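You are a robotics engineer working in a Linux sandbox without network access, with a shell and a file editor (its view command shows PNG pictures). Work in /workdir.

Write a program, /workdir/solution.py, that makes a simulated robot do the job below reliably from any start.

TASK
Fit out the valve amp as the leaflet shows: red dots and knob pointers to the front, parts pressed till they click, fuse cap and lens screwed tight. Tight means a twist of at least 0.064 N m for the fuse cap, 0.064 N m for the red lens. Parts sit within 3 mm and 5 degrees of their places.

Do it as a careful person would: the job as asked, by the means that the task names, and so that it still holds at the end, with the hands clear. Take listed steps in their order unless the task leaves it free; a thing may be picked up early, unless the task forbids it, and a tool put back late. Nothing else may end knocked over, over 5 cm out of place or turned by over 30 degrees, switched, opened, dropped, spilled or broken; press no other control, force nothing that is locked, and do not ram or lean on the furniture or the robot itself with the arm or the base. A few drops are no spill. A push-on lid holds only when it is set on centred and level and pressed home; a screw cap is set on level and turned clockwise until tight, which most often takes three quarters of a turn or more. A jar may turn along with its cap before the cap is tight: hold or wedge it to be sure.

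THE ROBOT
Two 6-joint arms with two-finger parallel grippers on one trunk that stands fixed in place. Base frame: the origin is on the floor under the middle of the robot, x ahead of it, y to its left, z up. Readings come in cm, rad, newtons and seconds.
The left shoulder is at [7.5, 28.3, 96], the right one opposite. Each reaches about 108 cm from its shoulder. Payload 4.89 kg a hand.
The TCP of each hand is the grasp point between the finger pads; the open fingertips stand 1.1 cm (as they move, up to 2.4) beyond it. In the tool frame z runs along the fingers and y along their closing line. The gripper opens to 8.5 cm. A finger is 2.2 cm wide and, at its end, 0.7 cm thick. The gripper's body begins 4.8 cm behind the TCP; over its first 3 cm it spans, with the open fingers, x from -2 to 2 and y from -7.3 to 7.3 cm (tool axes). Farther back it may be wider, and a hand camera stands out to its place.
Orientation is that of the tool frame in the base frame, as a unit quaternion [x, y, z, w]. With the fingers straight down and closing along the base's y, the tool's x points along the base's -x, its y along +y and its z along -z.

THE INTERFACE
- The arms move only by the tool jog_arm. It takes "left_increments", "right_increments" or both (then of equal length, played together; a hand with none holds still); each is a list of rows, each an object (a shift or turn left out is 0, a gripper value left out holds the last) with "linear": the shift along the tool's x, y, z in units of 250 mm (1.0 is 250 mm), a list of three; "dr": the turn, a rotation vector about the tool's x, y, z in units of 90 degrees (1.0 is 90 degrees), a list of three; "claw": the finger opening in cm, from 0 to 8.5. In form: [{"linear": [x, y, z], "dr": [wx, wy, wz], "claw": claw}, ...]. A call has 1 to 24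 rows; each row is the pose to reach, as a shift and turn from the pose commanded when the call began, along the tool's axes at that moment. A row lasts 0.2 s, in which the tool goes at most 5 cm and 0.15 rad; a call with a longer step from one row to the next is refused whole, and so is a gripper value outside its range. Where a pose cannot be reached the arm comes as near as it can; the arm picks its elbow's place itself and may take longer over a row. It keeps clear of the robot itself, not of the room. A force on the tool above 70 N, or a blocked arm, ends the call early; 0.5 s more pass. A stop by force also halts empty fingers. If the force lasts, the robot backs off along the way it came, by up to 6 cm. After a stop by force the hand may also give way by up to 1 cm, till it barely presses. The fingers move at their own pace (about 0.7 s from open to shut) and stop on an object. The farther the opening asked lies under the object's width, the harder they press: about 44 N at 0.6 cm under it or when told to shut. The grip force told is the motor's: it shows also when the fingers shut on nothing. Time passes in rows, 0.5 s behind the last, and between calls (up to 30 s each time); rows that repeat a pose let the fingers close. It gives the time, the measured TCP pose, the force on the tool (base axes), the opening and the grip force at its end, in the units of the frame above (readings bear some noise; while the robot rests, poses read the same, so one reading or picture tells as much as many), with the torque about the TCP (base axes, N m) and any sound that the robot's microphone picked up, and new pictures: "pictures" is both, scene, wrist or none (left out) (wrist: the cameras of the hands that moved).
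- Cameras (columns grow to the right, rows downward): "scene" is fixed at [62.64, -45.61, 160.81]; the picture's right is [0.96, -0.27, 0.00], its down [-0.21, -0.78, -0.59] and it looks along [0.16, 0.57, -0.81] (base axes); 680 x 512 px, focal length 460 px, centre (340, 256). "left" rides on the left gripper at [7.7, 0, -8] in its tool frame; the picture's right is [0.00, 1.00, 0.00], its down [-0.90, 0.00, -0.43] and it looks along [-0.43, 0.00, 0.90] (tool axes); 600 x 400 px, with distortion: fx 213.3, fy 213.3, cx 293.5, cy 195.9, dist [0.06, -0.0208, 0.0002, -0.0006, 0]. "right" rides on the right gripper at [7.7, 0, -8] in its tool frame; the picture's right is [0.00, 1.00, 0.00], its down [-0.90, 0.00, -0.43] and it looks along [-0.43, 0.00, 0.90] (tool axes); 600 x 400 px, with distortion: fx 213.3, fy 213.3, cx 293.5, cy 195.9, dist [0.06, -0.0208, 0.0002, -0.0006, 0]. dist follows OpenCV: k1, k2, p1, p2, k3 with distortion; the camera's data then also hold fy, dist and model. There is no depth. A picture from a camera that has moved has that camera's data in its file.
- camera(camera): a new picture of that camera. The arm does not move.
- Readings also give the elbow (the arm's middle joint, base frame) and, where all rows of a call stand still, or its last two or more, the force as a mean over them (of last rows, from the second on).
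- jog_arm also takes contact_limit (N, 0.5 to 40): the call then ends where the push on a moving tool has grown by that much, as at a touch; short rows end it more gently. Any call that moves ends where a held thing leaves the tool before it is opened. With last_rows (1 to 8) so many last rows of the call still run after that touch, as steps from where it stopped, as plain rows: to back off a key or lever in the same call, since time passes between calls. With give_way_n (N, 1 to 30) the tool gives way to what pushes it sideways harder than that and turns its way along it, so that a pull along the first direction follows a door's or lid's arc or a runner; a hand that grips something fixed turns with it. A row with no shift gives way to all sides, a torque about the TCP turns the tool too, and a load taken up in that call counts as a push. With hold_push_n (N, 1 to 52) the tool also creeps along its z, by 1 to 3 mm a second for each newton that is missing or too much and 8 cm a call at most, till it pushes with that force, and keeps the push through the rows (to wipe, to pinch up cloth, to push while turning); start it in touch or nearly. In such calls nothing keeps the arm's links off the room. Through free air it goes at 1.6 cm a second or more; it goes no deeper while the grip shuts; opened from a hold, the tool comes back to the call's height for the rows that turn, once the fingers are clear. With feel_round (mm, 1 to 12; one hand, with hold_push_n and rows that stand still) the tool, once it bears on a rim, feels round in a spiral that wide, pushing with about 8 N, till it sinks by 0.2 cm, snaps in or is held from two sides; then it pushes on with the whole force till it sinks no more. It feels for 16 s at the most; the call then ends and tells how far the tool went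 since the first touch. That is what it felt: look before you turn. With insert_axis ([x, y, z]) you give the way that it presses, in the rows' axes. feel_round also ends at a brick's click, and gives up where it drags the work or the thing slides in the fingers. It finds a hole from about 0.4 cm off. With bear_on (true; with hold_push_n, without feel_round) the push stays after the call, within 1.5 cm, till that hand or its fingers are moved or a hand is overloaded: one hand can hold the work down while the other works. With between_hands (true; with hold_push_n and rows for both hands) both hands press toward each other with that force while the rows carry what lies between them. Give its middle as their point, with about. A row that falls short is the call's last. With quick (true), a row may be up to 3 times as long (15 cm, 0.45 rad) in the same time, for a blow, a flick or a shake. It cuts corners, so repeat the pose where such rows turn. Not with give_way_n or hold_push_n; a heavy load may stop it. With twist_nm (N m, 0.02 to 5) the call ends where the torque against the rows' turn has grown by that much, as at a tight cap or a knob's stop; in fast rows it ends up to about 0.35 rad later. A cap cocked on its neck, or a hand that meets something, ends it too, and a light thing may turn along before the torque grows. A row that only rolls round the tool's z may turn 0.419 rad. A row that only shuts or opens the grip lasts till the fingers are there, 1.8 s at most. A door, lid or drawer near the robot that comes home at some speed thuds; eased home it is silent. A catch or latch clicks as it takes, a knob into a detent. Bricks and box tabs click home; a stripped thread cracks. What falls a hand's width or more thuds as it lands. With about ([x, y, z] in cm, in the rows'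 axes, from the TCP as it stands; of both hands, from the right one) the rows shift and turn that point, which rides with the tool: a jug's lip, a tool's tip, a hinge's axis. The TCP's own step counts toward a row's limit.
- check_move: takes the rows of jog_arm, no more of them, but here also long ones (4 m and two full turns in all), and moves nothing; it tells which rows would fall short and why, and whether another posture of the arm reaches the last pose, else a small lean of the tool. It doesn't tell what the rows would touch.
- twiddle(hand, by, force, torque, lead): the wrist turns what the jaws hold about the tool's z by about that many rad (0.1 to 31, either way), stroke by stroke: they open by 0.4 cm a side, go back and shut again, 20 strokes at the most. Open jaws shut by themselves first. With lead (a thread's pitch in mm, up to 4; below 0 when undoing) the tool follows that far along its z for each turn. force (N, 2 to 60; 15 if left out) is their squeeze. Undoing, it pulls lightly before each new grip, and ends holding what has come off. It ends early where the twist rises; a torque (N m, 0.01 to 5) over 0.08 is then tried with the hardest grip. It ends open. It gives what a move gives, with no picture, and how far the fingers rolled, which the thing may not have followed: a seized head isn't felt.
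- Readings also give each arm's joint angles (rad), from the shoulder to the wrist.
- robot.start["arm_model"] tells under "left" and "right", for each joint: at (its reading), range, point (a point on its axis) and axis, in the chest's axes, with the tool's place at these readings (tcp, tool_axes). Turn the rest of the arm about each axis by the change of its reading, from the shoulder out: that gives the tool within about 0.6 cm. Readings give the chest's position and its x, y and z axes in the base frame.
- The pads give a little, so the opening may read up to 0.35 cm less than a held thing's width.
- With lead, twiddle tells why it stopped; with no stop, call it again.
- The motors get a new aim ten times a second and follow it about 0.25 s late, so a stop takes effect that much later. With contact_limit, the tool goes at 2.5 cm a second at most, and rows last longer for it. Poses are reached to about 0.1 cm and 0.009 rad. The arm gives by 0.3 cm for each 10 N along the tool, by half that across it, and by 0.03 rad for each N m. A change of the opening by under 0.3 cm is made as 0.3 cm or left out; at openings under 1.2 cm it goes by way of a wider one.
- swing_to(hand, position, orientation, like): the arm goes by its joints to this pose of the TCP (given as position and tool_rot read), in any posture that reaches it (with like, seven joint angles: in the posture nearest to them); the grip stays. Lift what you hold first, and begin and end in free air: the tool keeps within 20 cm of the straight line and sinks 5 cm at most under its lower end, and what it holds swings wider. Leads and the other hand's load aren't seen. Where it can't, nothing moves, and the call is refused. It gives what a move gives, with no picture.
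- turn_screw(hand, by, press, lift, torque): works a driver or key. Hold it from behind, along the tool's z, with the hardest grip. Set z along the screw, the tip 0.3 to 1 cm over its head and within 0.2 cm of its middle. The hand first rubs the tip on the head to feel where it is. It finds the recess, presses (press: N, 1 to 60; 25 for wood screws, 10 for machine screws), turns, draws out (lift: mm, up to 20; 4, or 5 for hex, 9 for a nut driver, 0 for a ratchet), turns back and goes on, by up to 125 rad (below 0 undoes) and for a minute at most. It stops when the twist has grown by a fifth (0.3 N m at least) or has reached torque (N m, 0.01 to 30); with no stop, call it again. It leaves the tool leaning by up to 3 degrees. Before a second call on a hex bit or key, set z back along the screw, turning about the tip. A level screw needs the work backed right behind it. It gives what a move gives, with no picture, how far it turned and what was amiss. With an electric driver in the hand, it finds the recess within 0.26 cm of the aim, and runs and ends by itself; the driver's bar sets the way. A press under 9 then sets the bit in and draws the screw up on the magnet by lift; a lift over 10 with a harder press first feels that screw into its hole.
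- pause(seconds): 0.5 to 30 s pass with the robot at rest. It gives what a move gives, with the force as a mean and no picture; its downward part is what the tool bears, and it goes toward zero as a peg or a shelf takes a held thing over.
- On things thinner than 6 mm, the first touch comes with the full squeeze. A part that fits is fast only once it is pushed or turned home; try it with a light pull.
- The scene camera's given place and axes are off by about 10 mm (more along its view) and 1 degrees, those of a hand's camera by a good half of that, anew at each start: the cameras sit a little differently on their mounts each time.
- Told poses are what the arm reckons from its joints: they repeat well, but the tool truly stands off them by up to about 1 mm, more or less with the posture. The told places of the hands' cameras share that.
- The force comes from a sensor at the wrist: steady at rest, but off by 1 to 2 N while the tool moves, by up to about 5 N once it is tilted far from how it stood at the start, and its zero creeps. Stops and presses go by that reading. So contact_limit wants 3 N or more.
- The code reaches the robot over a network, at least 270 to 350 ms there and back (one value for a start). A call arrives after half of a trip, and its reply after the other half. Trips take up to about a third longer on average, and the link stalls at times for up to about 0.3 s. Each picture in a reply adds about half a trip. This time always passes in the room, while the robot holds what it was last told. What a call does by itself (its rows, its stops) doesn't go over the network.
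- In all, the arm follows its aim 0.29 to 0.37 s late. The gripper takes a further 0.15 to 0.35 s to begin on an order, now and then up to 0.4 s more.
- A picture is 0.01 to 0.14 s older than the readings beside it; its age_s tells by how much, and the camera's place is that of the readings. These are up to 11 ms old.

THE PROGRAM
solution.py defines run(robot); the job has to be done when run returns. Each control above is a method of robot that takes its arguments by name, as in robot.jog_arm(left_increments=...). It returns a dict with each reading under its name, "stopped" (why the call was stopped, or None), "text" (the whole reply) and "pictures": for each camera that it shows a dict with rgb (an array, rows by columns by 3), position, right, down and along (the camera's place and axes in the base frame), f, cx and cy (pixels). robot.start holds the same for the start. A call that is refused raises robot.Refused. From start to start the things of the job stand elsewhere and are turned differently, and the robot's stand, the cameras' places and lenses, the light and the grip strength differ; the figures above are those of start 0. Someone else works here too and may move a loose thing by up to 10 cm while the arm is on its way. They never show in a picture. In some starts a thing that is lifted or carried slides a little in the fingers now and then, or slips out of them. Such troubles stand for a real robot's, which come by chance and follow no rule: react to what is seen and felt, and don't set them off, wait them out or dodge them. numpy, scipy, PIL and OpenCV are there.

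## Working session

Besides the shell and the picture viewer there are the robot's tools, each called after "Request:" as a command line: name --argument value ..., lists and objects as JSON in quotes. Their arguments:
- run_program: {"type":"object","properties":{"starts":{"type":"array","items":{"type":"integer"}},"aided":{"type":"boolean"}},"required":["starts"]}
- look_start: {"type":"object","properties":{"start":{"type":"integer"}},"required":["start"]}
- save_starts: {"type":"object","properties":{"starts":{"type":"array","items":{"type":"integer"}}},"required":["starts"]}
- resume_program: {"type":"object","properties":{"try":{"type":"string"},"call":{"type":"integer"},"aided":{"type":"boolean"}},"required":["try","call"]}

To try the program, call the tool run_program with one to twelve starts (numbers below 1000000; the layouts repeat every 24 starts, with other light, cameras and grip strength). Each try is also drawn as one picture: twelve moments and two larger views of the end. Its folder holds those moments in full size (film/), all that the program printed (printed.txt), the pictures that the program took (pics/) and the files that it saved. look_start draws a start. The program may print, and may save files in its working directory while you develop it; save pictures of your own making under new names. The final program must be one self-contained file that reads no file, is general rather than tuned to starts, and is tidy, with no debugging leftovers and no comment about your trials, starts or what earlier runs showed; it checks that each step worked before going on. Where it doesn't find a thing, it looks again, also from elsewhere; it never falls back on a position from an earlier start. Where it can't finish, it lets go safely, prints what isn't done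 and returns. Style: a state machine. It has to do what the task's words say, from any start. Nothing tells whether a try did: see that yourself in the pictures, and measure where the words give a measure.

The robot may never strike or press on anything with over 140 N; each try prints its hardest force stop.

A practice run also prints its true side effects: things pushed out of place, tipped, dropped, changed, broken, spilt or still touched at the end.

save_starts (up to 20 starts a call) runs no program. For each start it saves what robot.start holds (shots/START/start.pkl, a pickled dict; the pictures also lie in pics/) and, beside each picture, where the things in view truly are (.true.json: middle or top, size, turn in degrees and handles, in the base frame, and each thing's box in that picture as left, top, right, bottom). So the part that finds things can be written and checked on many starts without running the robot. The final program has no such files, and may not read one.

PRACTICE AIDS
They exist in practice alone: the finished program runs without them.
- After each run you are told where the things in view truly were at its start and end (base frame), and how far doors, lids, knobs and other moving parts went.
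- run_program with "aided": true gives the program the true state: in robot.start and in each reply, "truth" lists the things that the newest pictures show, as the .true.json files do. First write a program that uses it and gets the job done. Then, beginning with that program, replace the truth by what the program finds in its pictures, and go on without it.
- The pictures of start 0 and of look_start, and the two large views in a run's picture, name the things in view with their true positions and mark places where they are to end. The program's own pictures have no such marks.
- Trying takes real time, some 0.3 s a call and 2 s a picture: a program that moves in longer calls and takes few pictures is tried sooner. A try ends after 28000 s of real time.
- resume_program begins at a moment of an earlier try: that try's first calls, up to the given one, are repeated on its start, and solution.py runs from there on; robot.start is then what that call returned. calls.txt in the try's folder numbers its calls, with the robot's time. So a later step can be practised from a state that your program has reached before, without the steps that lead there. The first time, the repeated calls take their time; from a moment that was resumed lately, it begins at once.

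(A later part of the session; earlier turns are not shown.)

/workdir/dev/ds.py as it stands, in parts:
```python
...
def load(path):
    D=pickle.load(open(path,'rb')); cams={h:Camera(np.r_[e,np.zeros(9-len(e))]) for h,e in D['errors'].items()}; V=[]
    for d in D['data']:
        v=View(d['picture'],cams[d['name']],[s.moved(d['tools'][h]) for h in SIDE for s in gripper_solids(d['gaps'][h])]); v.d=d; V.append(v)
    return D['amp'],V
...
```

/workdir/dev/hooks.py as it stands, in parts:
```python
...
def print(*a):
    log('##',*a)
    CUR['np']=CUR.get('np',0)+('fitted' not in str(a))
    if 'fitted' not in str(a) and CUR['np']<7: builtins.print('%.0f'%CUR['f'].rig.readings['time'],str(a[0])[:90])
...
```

Request:
run_program --starts '[220,221,222,223,224,225,226,227]' --aided false

```text
start 220: the program ran to its end; ended at 2136 s after 1027 calls; force stops 0; side effects: none; picture: runs/044_start220/film.png
truly, at the start (base frame, cm): mains fuse middle [68.0, -12.5, 76.1], turned -90.0 degrees; black power valve middle [83.5, 43.5, 79.2], turned -65.0 degrees; black power valve middle [83.5, 37.0, 79.2], turned -120.0 degrees; brown rectifier valve middle [83.5, 30.5, 79.2], turned -75.0 degrees; can capacitor middle [79.5, 52.8, 75.6], turned -161.0 degrees; can capacitor middle [63.7, 51.2, 75.6], turned -106.0 degrees; small valve middle [68.5, 43.0, 77.5], turned -70.0 degrees; valve shield middle [95.1, -17.5, 75.4], turned -28.0 degrees; small valve middle [68.5, 37.0, 77.5], turned -115.0 degrees; valve shield middle [83.6, -17.3, 75.9], turned 116.0 degrees; small valve middle [68.5, 31.0, 77.5], turned -60.0 degrees; valve shield middle [85.3, -22.3, 77.4], turned -90.0 degrees; cream knob middle [79.3, -11.5, 75.3], turned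 -60.0 degrees; cream knob middle [79.3, -16.9, 75.3], turned -130.0 degrees; cream knob middle [79.3, -22.3, 75.3], turned -105.0 degrees; cream knob middle [73.8, -11.5, 75.3], turned -40.0 degrees
truly, at the end (base frame, cm): black power valve middle [82.4, 20.1, 84.3], turned -89.0 degrees; black power valve middle [82.3, 14.3, 84.3], turned -89.0 degrees; brown rectifier valve middle [82.3, 8.5, 84.3], turned -90.0 degrees; can capacitor middle [74.5, -3.7, 83.3], turned -89.0 degrees; can capacitor middle [74.5, 2.7, 83.3], turned -89.0 degrees; valve shield middle [74.5, 9.5, 82.8], turned 164.0 degrees; valve shield middle [74.5, 15.1, 82.8], turned -134.0 degrees; valve shield middle [74.6, 20.7, 82.8], turned 0.0 degrees; cream knob middle [68.9, 6.0, 80.8], turned -91.0 degrees; cream knob middle [68.9, 16.0, 80.8], turned -90.0 degrees; cream knob middle [68.9, 11.0, 80.8], turned -92.0 degrees; cream knob middle [69.0, 21.0, 80.8], turned -89.0 degrees; fuse cap middle [68.9, -4.5, 82.2], turned 62.0 degrees; red lens middle [68.9, 0.9, 80.8], turned 51.0 degrees; valve guard middle [82.3, 14.3, 84.7], turned -90.0 degrees; orange polishing cloth middle [76.8, -62.3, 75.9], its own corners [[74.4, -50.9, 74.1], [75.7, -59.6, 74.1], [85.7, -68.8, 74.1], [70.7, -63.5, 74.1]], 29% lying open
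power valve fitted
power valve fitted
rectifier fitted
cage fitted
capacitor fitted
capacitor fitted
small valve fitted
small valve fitted
small valve fitted
shield fitted
shield fitted
shield fitted
knob fitted
knob fitted
knob fitted
knob fitted
fuse fitted
fuse cap fitted
lens fitted

start 221: the program ran to its end; ended at 1957 s after 944 calls; force stops 0; side effects: none; picture: runs/044_start221/film.png
truly, at the start (base frame, cm): mains fuse middle [68.0, -2.5, 76.1], turned -90.0 degrees; black power valve middle [83.5, 53.5, 79.2], turned -65.0 degrees; black power valve middle [83.5, 47.0, 79.2], turned -120.0 degrees; brown rectifier valve middle [83.5, 40.5, 79.2], turned -75.0 degrees; can capacitor middle [70.3, 62.1, 75.6], turned -8.0 degrees; can capacitor middle [81.8, 63.7, 75.6], turned 167.0 degrees; small valve middle [68.5, 53.0, 77.5], turned -70.0 degrees; valve shield middle [85.3, -1.5, 77.4], turned -90.0 degrees; small valve middle [68.5, 47.0, 77.5], turned -115.0 degrees; valve shield middle [67.3, -11.4, 75.9], turned -156.0 degrees; small valve middle [68.5, 41.0, 77.5], turned -60.0 degrees; valve shield middle [68.9, -6.0, 75.9], turned 4.0 degrees; cream knob middle [79.3, -1.5, 75.3], turned -60.0 degrees; cream knob middle [79.3, -6.9, 75.3], turned -130.0 degrees; cream knob middle [79.3, -12.3, 75.3], turned -105.0 degrees; cream knob middle [73.8, -1.5, 75.3], turned -40.0 degrees
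truly, at the end (base frame, cm): mains fuse middle [68.9, 5.5, 81.3], turned -75.0 degrees; black power valve middle [82.3, 24.3, 84.3], turned -90.0 degrees; black power valve middle [82.4, 30.1, 84.3], turned -90.0 degrees; brown rectifier valve middle [82.3, 18.5, 84.3], turned -90.0 degrees; can capacitor middle [74.5, 12.7, 83.3], turned -90.0 degrees; can capacitor middle [74.5, 6.3, 83.3], turned -90.0 degrees; valve shield middle [74.6, 30.7, 82.8], turned 30.0 degrees; valve shield middle [74.5, 25.1, 82.8], turned -165.0 degrees; valve shield middle [74.5, 19.5, 82.8], turned -120.0 degrees; cream knob middle [68.9, 16.0, 80.8], turned -90.0 degrees; cream knob middle [68.9, 26.0, 80.8], turned -88.0 degrees; cream knob middle [69.0, 31.0, 80.8], turned -90.0 degrees; cream knob middle [68.9, 21.0, 80.8], turned -90.0 degrees; fuse cap middle [68.9, 5.5, 82.2], turned 76.0 degrees; red lens middle [68.9, 10.9, 80.8], turned 34.0 degrees; valve guard middle [82.3, 24.3, 84.7], turned -90.0 degrees
power valve fitted
power valve fitted
rectifier fitted
cage fitted
capacitor fitted
capacitor fitted
small valve fitted
small valve fitted
small valve fitted
shield fitted
shield fitted
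shield fitted
knob fitted
knob fitted
knob fitted
knob fitted
fuse fitted
fuse cap fitted
lens fitted

start 222: the program ran to its end; ended at 2200 s after 1025 calls; force stops 0; side effects: none; picture: runs/044_start222/film.png
truly, at the start (base frame, cm): mains fuse middle [68.0, -12.5, 76.1], turned -90.0 degrees; black power valve middle [83.5, 43.5, 79.2], turned -65.0 degrees; black power valve middle [83.5, 37.0, 79.2], turned -120.0 degrees; brown rectifier valve middle [83.5, 30.5, 79.2], turned -75.0 degrees; can capacitor middle [83.2, 53.5, 75.6], turned 150.0 degrees; can capacitor middle [76.5, 33.5, 78.2], turned -55.0 degrees; small valve middle [68.5, 43.0, 77.5], turned -70.0 degrees; valve shield middle [92.7, -16.9, 75.4], turned 116.0 degrees; small valve middle [68.5, 37.0, 77.5], turned -115.0 degrees; valve shield middle [93.6, -31.0, 75.4], turned 73.0 degrees; small valve middle [68.5, 31.0, 77.5], turned -60.0 degrees; valve shield middle [66.5, -19.6, 75.9], turned 124.0 degrees; cream knob middle [79.3, -11.5, 75.3], turned -60.0 degrees; cream knob middle [79.3, -16.9, 75.3], turned -130.0 degrees; cream knob middle [79.3, -22.3, 75.3], turned -105.0 degrees; cream knob middle [73.8, -11.5, 75.3], turned -40.0 degrees
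truly, at the end (base frame, cm): black power valve middle [82.4, 20.1, 84.3], turned -90.0 degrees; black power valve middle [82.4, 14.3, 84.3], turned -91.0 degrees; brown rectifier valve middle [82.4, 8.5, 84.3], turned -90.0 degrees; can capacitor middle [74.5, -3.7, 83.3], turned -90.0 degrees; can capacitor middle [74.6, 2.7, 83.3], turned -89.0 degrees; valve shield middle [74.6, 15.1, 82.8], turned -123.0 degrees; valve shield middle [74.6, 20.7, 82.8], turned -164.0 degrees; valve shield middle [74.6, 9.5, 82.8], turned -175.0 degrees; cream knob middle [69.0, 6.0, 80.8], turned -91.0 degrees; cream knob middle [69.0, 11.0, 80.8], turned -89.0 degrees; cream knob middle [69.0, 21.0, 80.8], turned -90.0 degrees; cream knob middle [69.0, 16.0, 80.8], turned -91.0 degrees; fuse cap middle [68.9, -4.5, 82.2], turned 81.0 degrees; red lens middle [69.0, 0.9, 80.8], turned -173.0 degrees; valve guard middle [82.4, 14.3, 84.7], turned -90.0 degrees; orange polishing cloth middle [76.8, -62.3, 75.9], its own corners [[74.4, -50.9, 74.1], [75.7, -59.6, 74.1], [85.7, -68.8, 74.1], [70.7, -63.5, 74.1]], 29% lying open
power valve fitted
power valve fitted
rectifier fitted
cage fitted
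capacitor fitted
capacitor fitted
small valve fitted
small valve fitted
small valve fitted
shield fitted
shield fitted
shield fitted
knob fitted
knob fitted
knob fitted
knob fitted
fuse fitted
fuse cap fitted
lens fitted

start 223: the program ran to its end; ended at 2260 s after 1095 calls; force stops 0; side effects: none; picture: runs/044_start223/film.png
truly, at the start (base frame, cm): mains fuse middle [68.0, -17.5, 76.1], turned -90.0 degrees; black power valve middle [83.5, 38.5, 79.2], turned -65.0 degrees; black power valve middle [83.5, 32.0, 79.2], turned -120.0 degrees; brown rectifier valve middle [83.5, 25.5, 79.2], turned -75.0 degrees; can capacitor middle [65.8, 47.7, 75.6], turned 159.0 degrees; can capacitor middle [69.6, 28.1, 77.0], turned -94.0 degrees; small valve middle [68.5, 38.0, 77.5], turned -70.0 degrees; valve shield middle [93.8, -21.3, 75.4], turned 166.0 degrees; small valve middle [68.5, 32.0, 77.5], turned -115.0 degrees; valve shield middle [93.1, -28.5, 75.4], turned -12.0 degrees; small valve middle [71.2, 21.2, 75.5], turned 116.0 degrees; valve shield middle [85.4, -22.7, 75.9], turned 165.0 degrees; cream knob middle [79.3, -16.5, 75.3], turned -60.0 degrees; cream knob middle [79.3, -21.9, 75.3], turned -130.0 degrees; cream knob middle [79.3, -27.3, 75.3], turned -105.0 degrees; cream knob middle [73.8, -16.5, 75.3], turned -40.0 degrees
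truly, at the end (base frame, cm): black power valve middle [82.3, 15.1, 84.3], turned -90.0 degrees; black power valve middle [82.3, 9.3, 84.3], turned -90.0 degrees; brown rectifier valve middle [82.3, 3.5, 84.3], turned -90.0 degrees; can capacitor middle [74.5, -8.7, 83.3], turned -89.0 degrees; can capacitor middle [74.5, -2.3, 83.3], turned -91.0 degrees; small valve middle [74.5, 10.1, 82.6], turned -90.0 degrees; valve shield middle [74.5, 10.1, 82.8], turned 170.0 degrees; small valve middle [74.5, 15.7, 82.6], turned -91.0 degrees; valve shield middle [74.5, 15.7, 82.8], turned 148.0 degrees; small valve middle [74.5, 4.5, 82.6], turned -90.0 degrees; valve shield middle [74.5, 4.5, 82.8], turned -88.0 degrees; cream knob middle [68.9, 1.0, 80.8], turned -91.0 degrees; cream knob middle [68.9, 6.0, 80.8], turned -90.0 degrees; cream knob middle [68.9, 16.0, 80.8], turned -90.0 degrees; cream knob middle [68.9, 11.0, 80.8], turned -90.0 degrees; fuse cap middle [68.9, -9.5, 82.2], turned 54.0 degrees
power valve fitted
power valve fitted
rectifier fitted
cage fitted
capacitor fitted
capacitor fitted
small valve fitted
line_up: the mark on the small valve does not show at its place
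small valve fitted
small valve fitted
shield fitted
shield fitted
shield fitted
knob fitted
knob fitted
knob fitted
knob fitted
fuse fitted
fuse cap fitted
lens fitted

start 224: the program ran to its end; ended at 2231 s after 1060 calls; force stops 0; side effects: none; picture: runs/044_start224/film.png
truly, at the start (base frame, cm): mains fuse middle [73.0, -7.5, 76.1], turned -90.0 degrees; black power valve middle [88.5, 48.5, 79.2], turned -65.0 degrees; black power valve middle [88.5, 42.0, 79.2], turned -120.0 degrees; brown rectifier valve middle [88.5, 35.5, 79.2], turned -75.0 degrees; can capacitor middle [81.3, 58.8, 75.6], turned 13.0 degrees; can capacitor middle [69.6, 57.7, 75.6], turned 83.0 degrees; small valve middle [73.5, 48.0, 77.5], turned -70.0 degrees; valve shield middle [97.9, -19.1, 75.4], turned 25.0 degrees; small valve middle [73.5, 42.0, 77.5], turned -115.0 degrees; valve shield middle [89.8, -8.8, 75.9], turned -3.0 degrees; small valve middle [73.5, 36.0, 77.5], turned -60.0 degrees; valve shield middle [73.1, -15.0, 75.9], turned 172.0 degrees; cream knob middle [85.4, -7.4, 75.3], turned 87.0 degrees; cream knob middle [84.3, -11.9, 75.3], turned -130.0 degrees; cream knob middle [84.3, -17.3, 75.3], turned -105.0 degrees; cream knob middle [78.8, -6.5, 75.3], turned -40.0 degrees
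truly, at the end (base frame, cm): mains fuse middle [73.9, 0.5, 81.3], turned 75.0 degrees; black power valve middle [87.3, 19.2, 84.3], turned -90.0 degrees; black power valve middle [87.4, 25.0, 84.3], turned -91.0 degrees; brown rectifier valve middle [87.3, 13.4, 84.3], turned -91.0 degrees; can capacitor middle [79.5, 1.3, 83.3], turned -90.0 degrees; can capacitor middle [79.5, 7.7, 83.3], turned -91.0 degrees; valve shield middle [79.5, 20.1, 82.8], turned -122.0 degrees; valve shield middle [79.5, 14.5, 82.8], turned 166.0 degrees; valve shield middle [79.6, 25.7, 82.8], turned -179.0 degrees; cream knob middle [73.9, 11.0, 80.8], turned -89.0 degrees; cream knob middle [73.9, 16.0, 80.8], turned -90.0 degrees; cream knob middle [74.0, 26.0, 80.8], turned -90.0 degrees; cream knob middle [74.0, 21.0, 80.8], turned -89.0 degrees; fuse cap middle [73.9, 0.5, 82.2], turned -19.0 degrees; red lens middle [73.9, 5.9, 80.8], turned 50.0 degrees; valve guard middle [87.3, 19.2, 84.7], turned -90.0 degrees
power valve fitted
power valve fitted
rectifier fitted
cage fitted
capacitor fitted
capacitor fitted
small valve fitted
small valve fitted
small valve fitted
shield fitted
shield fitted
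shield fitted
knob fitted
knob fitted
knob fitted
knob fitted
fuse fitted
fuse cap fitted
lens fitted

start 225: the program ran to its end; ended at 2113 s after 1017 calls; force stops 0; side effects: none; picture: runs/044_start225/film.png
truly, at the start (base frame, cm): mains fuse middle [68.0, -7.5, 76.1], turned -90.0 degrees; black power valve middle [83.5, 48.5, 79.2], turned -65.0 degrees; black power valve middle [83.5, 42.0, 79.2], turned -120.0 degrees; brown rectifier valve middle [83.5, 35.5, 79.2], turned -75.0 degrees; can capacitor middle [70.9, 56.6, 75.6], turned 157.0 degrees; can capacitor middle [62.1, 41.0, 75.6], turned 178.0 degrees; small valve middle [68.5, 48.0, 77.5], turned -70.0 degrees; valve shield middle [86.2, -10.0, 75.9], turned 106.0 degrees; small valve middle [68.5, 42.0, 77.5], turned -115.0 degrees; valve shield middle [92.1, -22.7, 75.4], turned -89.0 degrees; small valve middle [68.5, 36.0, 77.5], turned -60.0 degrees; valve shield middle [95.4, -13.8, 75.4], turned -120.0 degrees; cream knob middle [79.3, -6.5, 75.3], turned -60.0 degrees; cream knob middle [79.3, -11.9, 75.3], turned -130.0 degrees; cream knob middle [79.3, -17.3, 75.3], turned -105.0 degrees; cream knob middle [73.8, -6.5, 75.3], turned -40.0 degrees
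truly, at the end (base frame, cm): black power valve middle [82.3, 19.3, 84.3], turned -89.0 degrees; black power valve middle [82.3, 25.1, 84.3], turned -90.0 degrees; brown rectifier valve middle [82.3, 13.5, 84.3], turned -90.0 degrees; can capacitor middle [74.5, 7.7, 83.3], turned -90.0 degrees; can capacitor middle [74.5, 1.3, 83.3], turned -90.0 degrees; small valve middle [74.5, 14.5, 82.6], turned -90.0 degrees; valve shield middle [74.5, 14.5, 82.8], turned -135.0 degrees; valve shield middle [74.5, 20.1, 82.8], turned 44.0 degrees; small valve middle [74.5, 20.1, 82.6], turned -90.0 degrees; valve shield middle [74.5, 25.7, 82.8], turned -120.0 degrees; cream knob middle [68.9, 11.0, 80.8], turned -90.0 degrees; cream knob middle [68.9, 21.0, 80.8], turned -88.0 degrees; cream knob middle [68.9, 26.0, 80.8], turned -90.0 degrees; cream knob middle [68.9, 16.0, 80.8], turned -90.0 degrees; fuse cap middle [68.9, 0.5, 82.2], turned 30.0 degrees; red lens middle [68.9, 5.9, 80.8], turned 36.0 degrees
power valve fitted
power valve fitted
rectifier fitted
the cage has slid in the fingers
cage fitted
capacitor fitted
capacitor fitted
small valve fitted
small valve fitted
small valve fitted
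the shield is no longer where it was
shield fitted
shield fitted
shield fitted
knob fitted
knob fitted
knob fitted
knob fitted
fuse fitted
fuse cap fitted
lens fitted

start 226: the program ran to its end; ended at 2527 s after 1210 calls; force stops 0; side effects: none; picture: runs/044_start226/film.png
truly, at the start (base frame, cm): mains fuse middle [68.0, -12.5, 76.1], turned -90.0 degrees; black power valve middle [83.5, 43.5, 79.2], turned -65.0 degrees; black power valve middle [83.5, 37.0, 79.2], turned -120.0 degrees; brown rectifier valve middle [83.5, 30.5, 79.2], turned -75.0 degrees; can capacitor middle [79.4, 53.9, 75.6], turned 164.0 degrees; can capacitor middle [76.5, 33.5, 78.2], turned -55.0 degrees; small valve middle [68.5, 43.0, 77.5], turned -70.0 degrees; valve shield middle [85.4, -14.8, 75.9], turned 2.0 degrees; small valve middle [68.5, 37.0, 77.5], turned -115.0 degrees; valve shield middle [94.9, -17.7, 75.4], turned -54.0 degrees; small valve middle [68.5, 31.0, 77.5], turned -60.0 degrees; valve shield middle [68.9, -21.5, 75.9], turned -32.0 degrees; cream knob middle [79.3, -11.5, 75.3], turned -60.0 degrees; cream knob middle [79.3, -16.9, 75.3], turned -130.0 degrees; cream knob middle [79.3, -22.3, 75.3], turned -105.0 degrees; cream knob middle [73.8, -11.5, 75.3], turned -40.0 degrees
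truly, at the end (base frame, cm): black power valve middle [82.3, 20.1, 84.3], turned -89.0 degrees; black power valve middle [82.3, 14.3, 84.3], turned -91.0 degrees; brown rectifier valve middle [82.3, 8.5, 84.3], turned -90.0 degrees; can capacitor middle [74.5, -3.7, 83.3], turned -88.0 degrees; can capacitor middle [74.5, 2.7, 83.3], turned -89.0 degrees; valve shield middle [74.5, 15.1, 82.8], turned 135.0 degrees; valve shield middle [74.5, 9.5, 82.8], turned 165.0 degrees; valve shield middle [74.5, 20.7, 82.8], turned 136.0 degrees; cream knob middle [68.9, 6.0, 80.8], turned -91.0 degrees; cream knob middle [68.9, 21.0, 80.8], turned -91.0 degrees; cream knob middle [68.9, 16.0, 80.8], turned -92.0 degrees; cream knob middle [68.9, 11.0, 80.8], turned -91.0 degrees; fuse cap middle [68.9, -4.5, 82.2], turned 62.0 degrees; red lens middle [73.2, -22.0, 75.3], turned -88.0 degrees; valve guard middle [82.3, 14.3, 84.7], turned -90.0 degrees; orange polishing cloth middle [76.8, -62.3, 75.9], its own corners [[74.4, -50.9, 74.1], [75.7, -59.6, 74.1], [85.7, -68.8, 74.1], [70.7, -63.5, 74.1]], 29% lying open
power valve fitted
power valve fitted
rectifier fitted
cage fitted
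capacitor fitted
capacitor fitted
small valve fitted
small valve fitted
small valve fitted
shield fitted
shield fitted
shield fitted
knob fitted
knob fitted
knob fitted
knob fitted
fuse fitted
fuse cap fitted
the lens is no longer where it was
pick: missed the lens
inspect: no way to move the lens
the lens is no longer where it was
pick: the lens does not show at its place
pick: missed the lens
the lens is no longer where it was
inspect: no way to move the lens
inspect: no way to move the lens
inspect: no way to move the lens
the lens is no longer where it was
inspect: no way to move the lens
inspect: no way to move the lens
inspect: no way to move the lens
the lens is no longer where it was
inspect: no way to move the lens
inspect: no way to move the lens
inspect: no way to move the lens
the lens is no longer where it was
inspect: no way to move the lens
not done: lens

start 227: the program ran to its end; ended at 2348 s after 1133 calls; force stops 0; side effects: none; picture: runs/044_start227/film.png
truly, at the start (base frame, cm): black power valve middle [83.5, 53.5, 79.2], turned -65.0 degrees; black power valve middle [83.5, 47.0, 79.2], turned -120.0 degrees; brown rectifier valve middle [83.5, 40.5, 79.2], turned -75.0 degrees; can capacitor middle [77.9, 66.8, 75.6], turned 124.0 degrees; can capacitor middle [73.6, 60.8, 75.7], turned -162.0 degrees; small valve middle [68.5, 53.0, 77.5], turned -70.0 degrees; valve shield middle [86.5, -10.3, 75.9], turned -19.0 degrees; small valve middle [68.5, 47.0, 77.5], turned -115.0 degrees; valve shield middle [91.0, -2.8, 75.4], turned -90.0 degrees; small valve middle [68.5, 41.0, 77.5], turned -60.0 degrees; valve shield middle [92.7, -16.8, 75.4], turned 24.0 degrees; cream knob middle [79.3, -1.5,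 75.3], turned -60.0 degrees; cream knob middle [79.3, -6.9, 75.3], turned -130.0 degrees; cream knob middle [79.3, -12.3, 75.3], turned -105.0 degrees; cream knob middle [73.8, -1.5, 75.3], turned -40.0 degrees; fuse cap middle [73.5, -6.9, 75.6], turned -90.0 degrees
truly, at the end (base frame, cm): mains fuse middle [68.9, 5.5, 81.3], turned -62.0 degrees; black power valve middle [82.3, 24.3, 84.3], turned -90.0 degrees; black power valve middle [82.3, 30.1, 84.3], turned -90.0 degrees; brown rectifier valve middle [82.3, 18.5, 84.3], turned -90.0 degrees; can capacitor middle [74.5, 6.3, 83.4], turned -89.0 degrees; can capacitor middle [74.5, 12.7, 83.3], turned -90.0 degrees; small valve middle [74.5, 19.5, 82.6], turned -89.0 degrees; valve shield middle [74.5, 25.1, 82.8], turned -134.0 degrees; small valve middle [74.5, 30.7, 82.6], turned -90.0 degrees; valve shield middle [74.5, 19.5, 82.8], turned -43.0 degrees; valve shield middle [74.5, 30.7, 82.8], turned -129.0 degrees; cream knob middle [68.9, 16.0, 80.8], turned -90.0 degrees; cream knob middle [68.9, 26.0, 80.8], turned -90.0 degrees; cream knob middle [68.9, 31.0, 80.8], turned -89.0 degrees; cream knob middle [68.9, 21.0, 80.8], turned -91.0 degrees; fuse cap middle [68.9, 5.5, 82.2], turned 75.0 degrees
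power valve fitted
power valve fitted
rectifier fitted
the cage has slid in the fingers
cage fitted
capacitor fitted
the capacitor has slid in the fingers
capacitor fitted
small valve fitted
small valve fitted
small valve fitted
pick: the shield does not show at its place
shield fitted
shield fitted
pick: the shield does not show at its place
the shield is no longer where it was
shield fitted
knob fitted
knob fitted
knob fitted
knob fitted
fuse fitted
fuse cap fitted
lens fitted
```

```bash
cd /workdir; export OMP_NUM_THREADS=1; python - <<'E'
import json,glob,numpy as np
run='044_start226'
P=sorted(glob.glob(f'runs/{run}/pics/*.json'),key=lambda p:int(p.split('/')[-1].split('_')[0]))
N=[int(p.split('/')[-1].split('_')[0]) for p in P]
i=int(np.argmax(np.diff(N)))
for p in P[i-4:i+26]:
    d=json.load(open(p)); a=np.array(d['along']); e=np.array(d['position'])
    print(p.split('/')[-1][:-5],e.round(1),(e+a*(75-e[2])/a[2]).round(1)[:2],end=' | ')
open('/tmp/ns','w').write(' '.join(map(str,[N[i-3],N[i]]+N[i+1:i+11])))
E
python dev/pics.py 044_start226 0.8 3 $(cat /tmp/ns); sed -n '/^LENS/,/^ORDER/p' src/b_models.py; sed -n '/def polish/,$p' src/d_bench.py
```

```text
736_right [ 66.5 -11.   87.3] [ 78.1 -18.6] | 739_right [ 66.5 -22.6  87.8] [ 77.7 -17.6] | 742_right [ 77.2 -10.1  90.6] [ 73.6 -16.5] | 747_right [ 77.3 -10.1  85.4] [ 74.8 -14.5] | 752_right [62.3 -8.5 95.1] [70.6 -3.7] | 832_left [ 83.6  18.4 102. ] [81.8  5.2] | 835_left [84.6 13.7 92.8] [92.8  6.5] | 838_left [ 92.7  19.  101.2] [78.4  6.9] | 841_left [98.8 24.  93.3] [81.6  0.3] | 846_left [60.6  6.6 89.5] [104.6   3.1] | 849_left [83.8 19.2 99.5] [91.7 15.3] | 852_left [ 77.3   2.5 100.5] [92.4  5.1] | 855_left [ 81.2  13.5 104. ] [88.1  2.9] | 858_left [75.8  4.1 95.1] [98.4 -5.5] | 861_left [86.9 -2.1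 99.5] [84.6 -3.2] | 864_left [87.5  6.6 96.8] [86.1 -7.5] | 867_left [ 86.1   2.  102.8] [87.5  0.1] | 870_left [86.4  7.3 98.6] [82.7 -5.2] | 873_left [87.4 10.4 97.4] [87.8 -6.4] | 878_right [81.9 -9.9 91.1] [88.3  4.2] | 889_left [82.2  8.1 98.6] [92.1 -1.1] | 892_left [82.5  7.8 97.9] [88.5 -6.2] | 896_left [94.4  3.5 93.8] [81.  -2.6] | 899_left [85.4  9.9 96.9] [94.  -1.5] | 902_left [ 87.9   2.4 100.7] [88.3  0.1] | 906_left [98.4  8.3 92. ] [87.7 -1. ] | 911_left [75.7 -4.4 99. ] [91.1 -4.4] | 915_left [ 77.9   5.7 101.8] [92.9  5.4] | 918_left [ 82.6  -4.9 101.6] [86.   2.8] | 921_left [ 78.2   4.9 106. ] [92.7 -1.6] | LENS = Kind("lens", 1.55, 0.9, (0, 1.0),
            Look().wall((0, 0.9), 0.88, "metal").ring(0, 0.88, -1).ring(0.9, 0.88, 1).ring(0.95, 0.7)
            .dome(0.87, 0.68, "red").end(1.3, 0.25, 1, "red", 0.4),
            [(-7.6, -7.6, 0.3)], lead_in=0.52)

ORDER = (POWER_VALVE, RECTIFIER, CAGE, CAPACITOR, SMALL_VALVE, SHIELD, KNOB, FUSE, FUSE_CAP, LENS)
    def polish(self, part, views, but=None):
        """The part as these views show it at about its spot, whichever way round that is."""
        kind, evidence = part.kind, self.evidence(views, but or part)
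        along = np.r_[outward(part.spot[2])[:2], 0, 0, 0, 0] * (part.stance == LYING) * min(0.1 * kind.height, 0.7)
        spots = np.array([part.spot + step * along for step in (-2, -1, 0, 0, 1, 2)])
        uneven = np.ptp(level_at(part.spot[:3] + kind.radius * outward(np.arange(0, 360, 30)))) > 0.3
        if part.stance in (UPRIGHT, INVERTED) and uneven and kind is not CAGE:
            spots = np.r_[spots, vectors(*part.spot[:2], np.arange(0, 360, 45), part.stance, 0, 8)]
        ways = [self.refine(kind, spots, evidence)[0]]
        if part.stance == IN_HOLE or kind in (CAGE, FUSE) or (part.stance == UPRIGHT and not kind.flat_topped):
            return ways[0]
        ways += self.refine(kind, np.array([flipped(spot) for spot in spots]), evidence)[:1]
        sign_shows = bore_shows if kind.bore else kind.discs and discs_show
        merits = [way.merit + (0.3 * sign_shows(kind, way.pose, evidence) if sign_shows else 0) for way in ways]
        return replace(self.doubted(ways[np.argmax(merits)], evidence), lead=np.ptp(merits))

    def best_fit(self, part, views):
        """The part as these close views show it, even if it rests otherwise than was thought, or a little aside."""
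        fits = [self.polish(part, views)]
        aside = length((hole_spots(part.kind.holes) - fits[0].spot)[:, :2]).min(initial=1)
        centred = part.stance == IN_HOLE and aside < 0.35
        if fits[0].merit < (1.4 * FAINT if centred else PLAIN):
            others = self.search(part.kind, views, part.middle, 5, part)
            others = [other for other in others if not any(other.overlaps(p) for p in self.loose if p is not part)]
            fits += [self.polish(other, views, part) for other in others[:1] if other.merit > fits[0].merit + 0.03]
        return self.grounded(max(fits, key=lambda fit: fit.merit))

    def grounded(self, part):
        """A tiny part that has fallen over lies flat on the ground, unless the pictures clearly say otherwise."""
        rise, pitch = np.abs(part.spot[4:])
        if part.kind in TINY and part.stance in (LYING, INVERTED) and rise < 0.2 and pitch < 8:
            spot = np.r_[part.spot[:4], 0, 0]
            return replace(part, spot=spot, pose=self.amp @ resting(part.kind, [spot])[0])
        return part

    def doubted(self, part, evidence):
        """A shield gets less merit if the views agree on a flat pattern where it should hide the ground."""
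        if part.kind is not SHIELD:
            return part
        steps = np.arange(-1, 1, 1 / 40) * (part.kind.height / 2 + 3)
        ground = vectors(*np.meshgrid(part.spot[0] + steps, part.spot[1] + steps), 0)
        ground = place(self.amp, ground + level_at(ground)[..., None] * UP)
        patterns = []
        for one in sorted(evidence, key=lambda one: length(one.view.eye - part.middle))[:5]:
            tones = sample(one.view.tones, one.view.project(ground))
            rays = unit(ground - one.view.eye).reshape(-1, 3).astype(np.float32)
            hidden = np.isfinite(part.solid.depth(one.view.eye, rays)).reshape(ground.shape[:2])
            patterns.append((cv2.GaussianBlur(tones, (0, 0), 1) - cv2.GaussianBlur(tones, (0, 0), 4),
                             cv2.dilate(hidden.astype(np.uint8), np.ones((5, 5))) > 0,
                             cv2.erode(one.shows(ground).astype(np.uint8), np.ones((7, 7))) > 0))
        alike = total = 1e-6
        for (first, hidden, seen), (second, also_hidden, also_seen) in combinations(patterns, 2):
            these = (hidden | also_hidden) & seen & also_seen
            alike += (first[these] * second[these]).sum()
            total += np.sqrt((first[these] ** 2).sum() * (second[these] ** 2).sum()) + 0.3
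        return replace(part, merit=part.merit - 0.5 * max(alike / (total + 1) - 0.55, 0))

    def vanished(self, views):
        """The loose parts that these views should show well, but don't."""
        gone = []
        for part in (part for part in self.loose if part.kind is not FUSE):
            close = [view for view in views if length(view.eye - part.middle) < 30]
            balls = part.balls[:, :3]
            evidence = [one for one in self.evidence(close, part) if one.shows(balls + 0.3 * UP).mean() > 0.6]
            if len(evidence) > 1 and judge(part.kind, part.pose[None], evidence, 1.5)[0] < 0.08:
                gone.append(part)
        return gone
```

View /workdir/v/a.png

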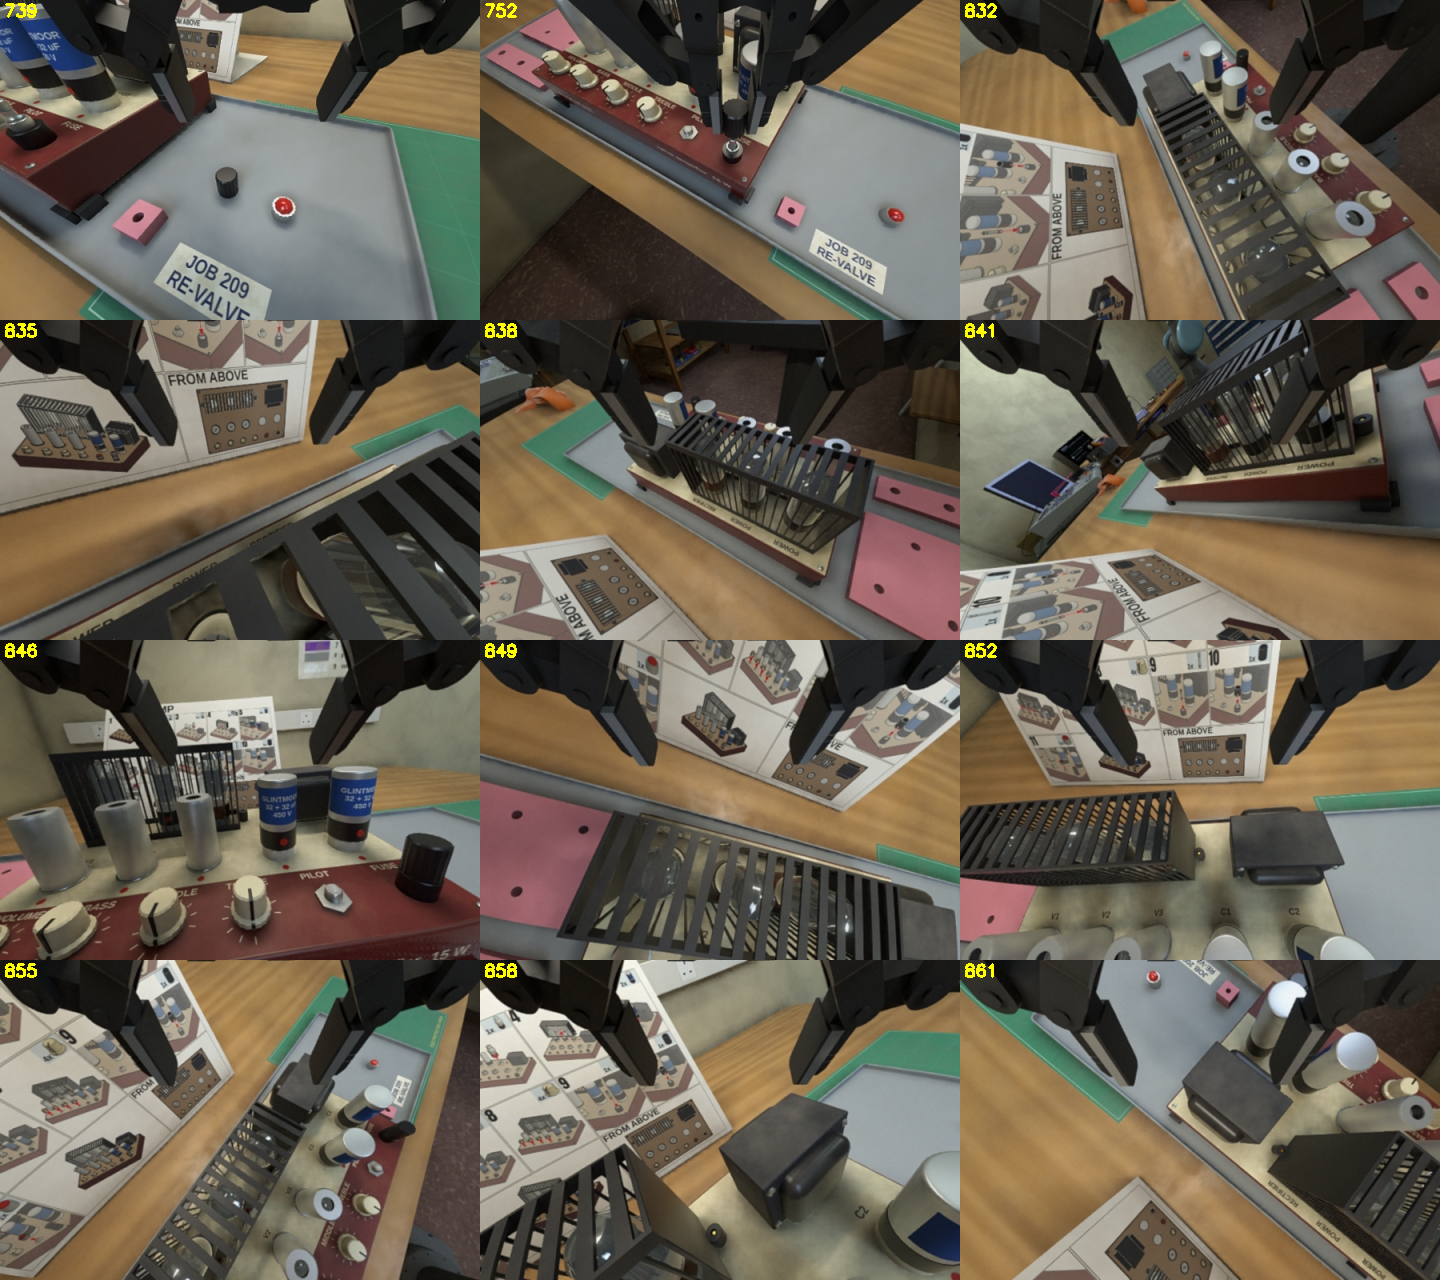

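```bash
cd /workdir && cmp solution.py dev/final_042.py && echo same && python3 -m py_compile solution.py && echo compiles && wc -l solution.py
```

```text
same
compiles
2448 solution.py
```

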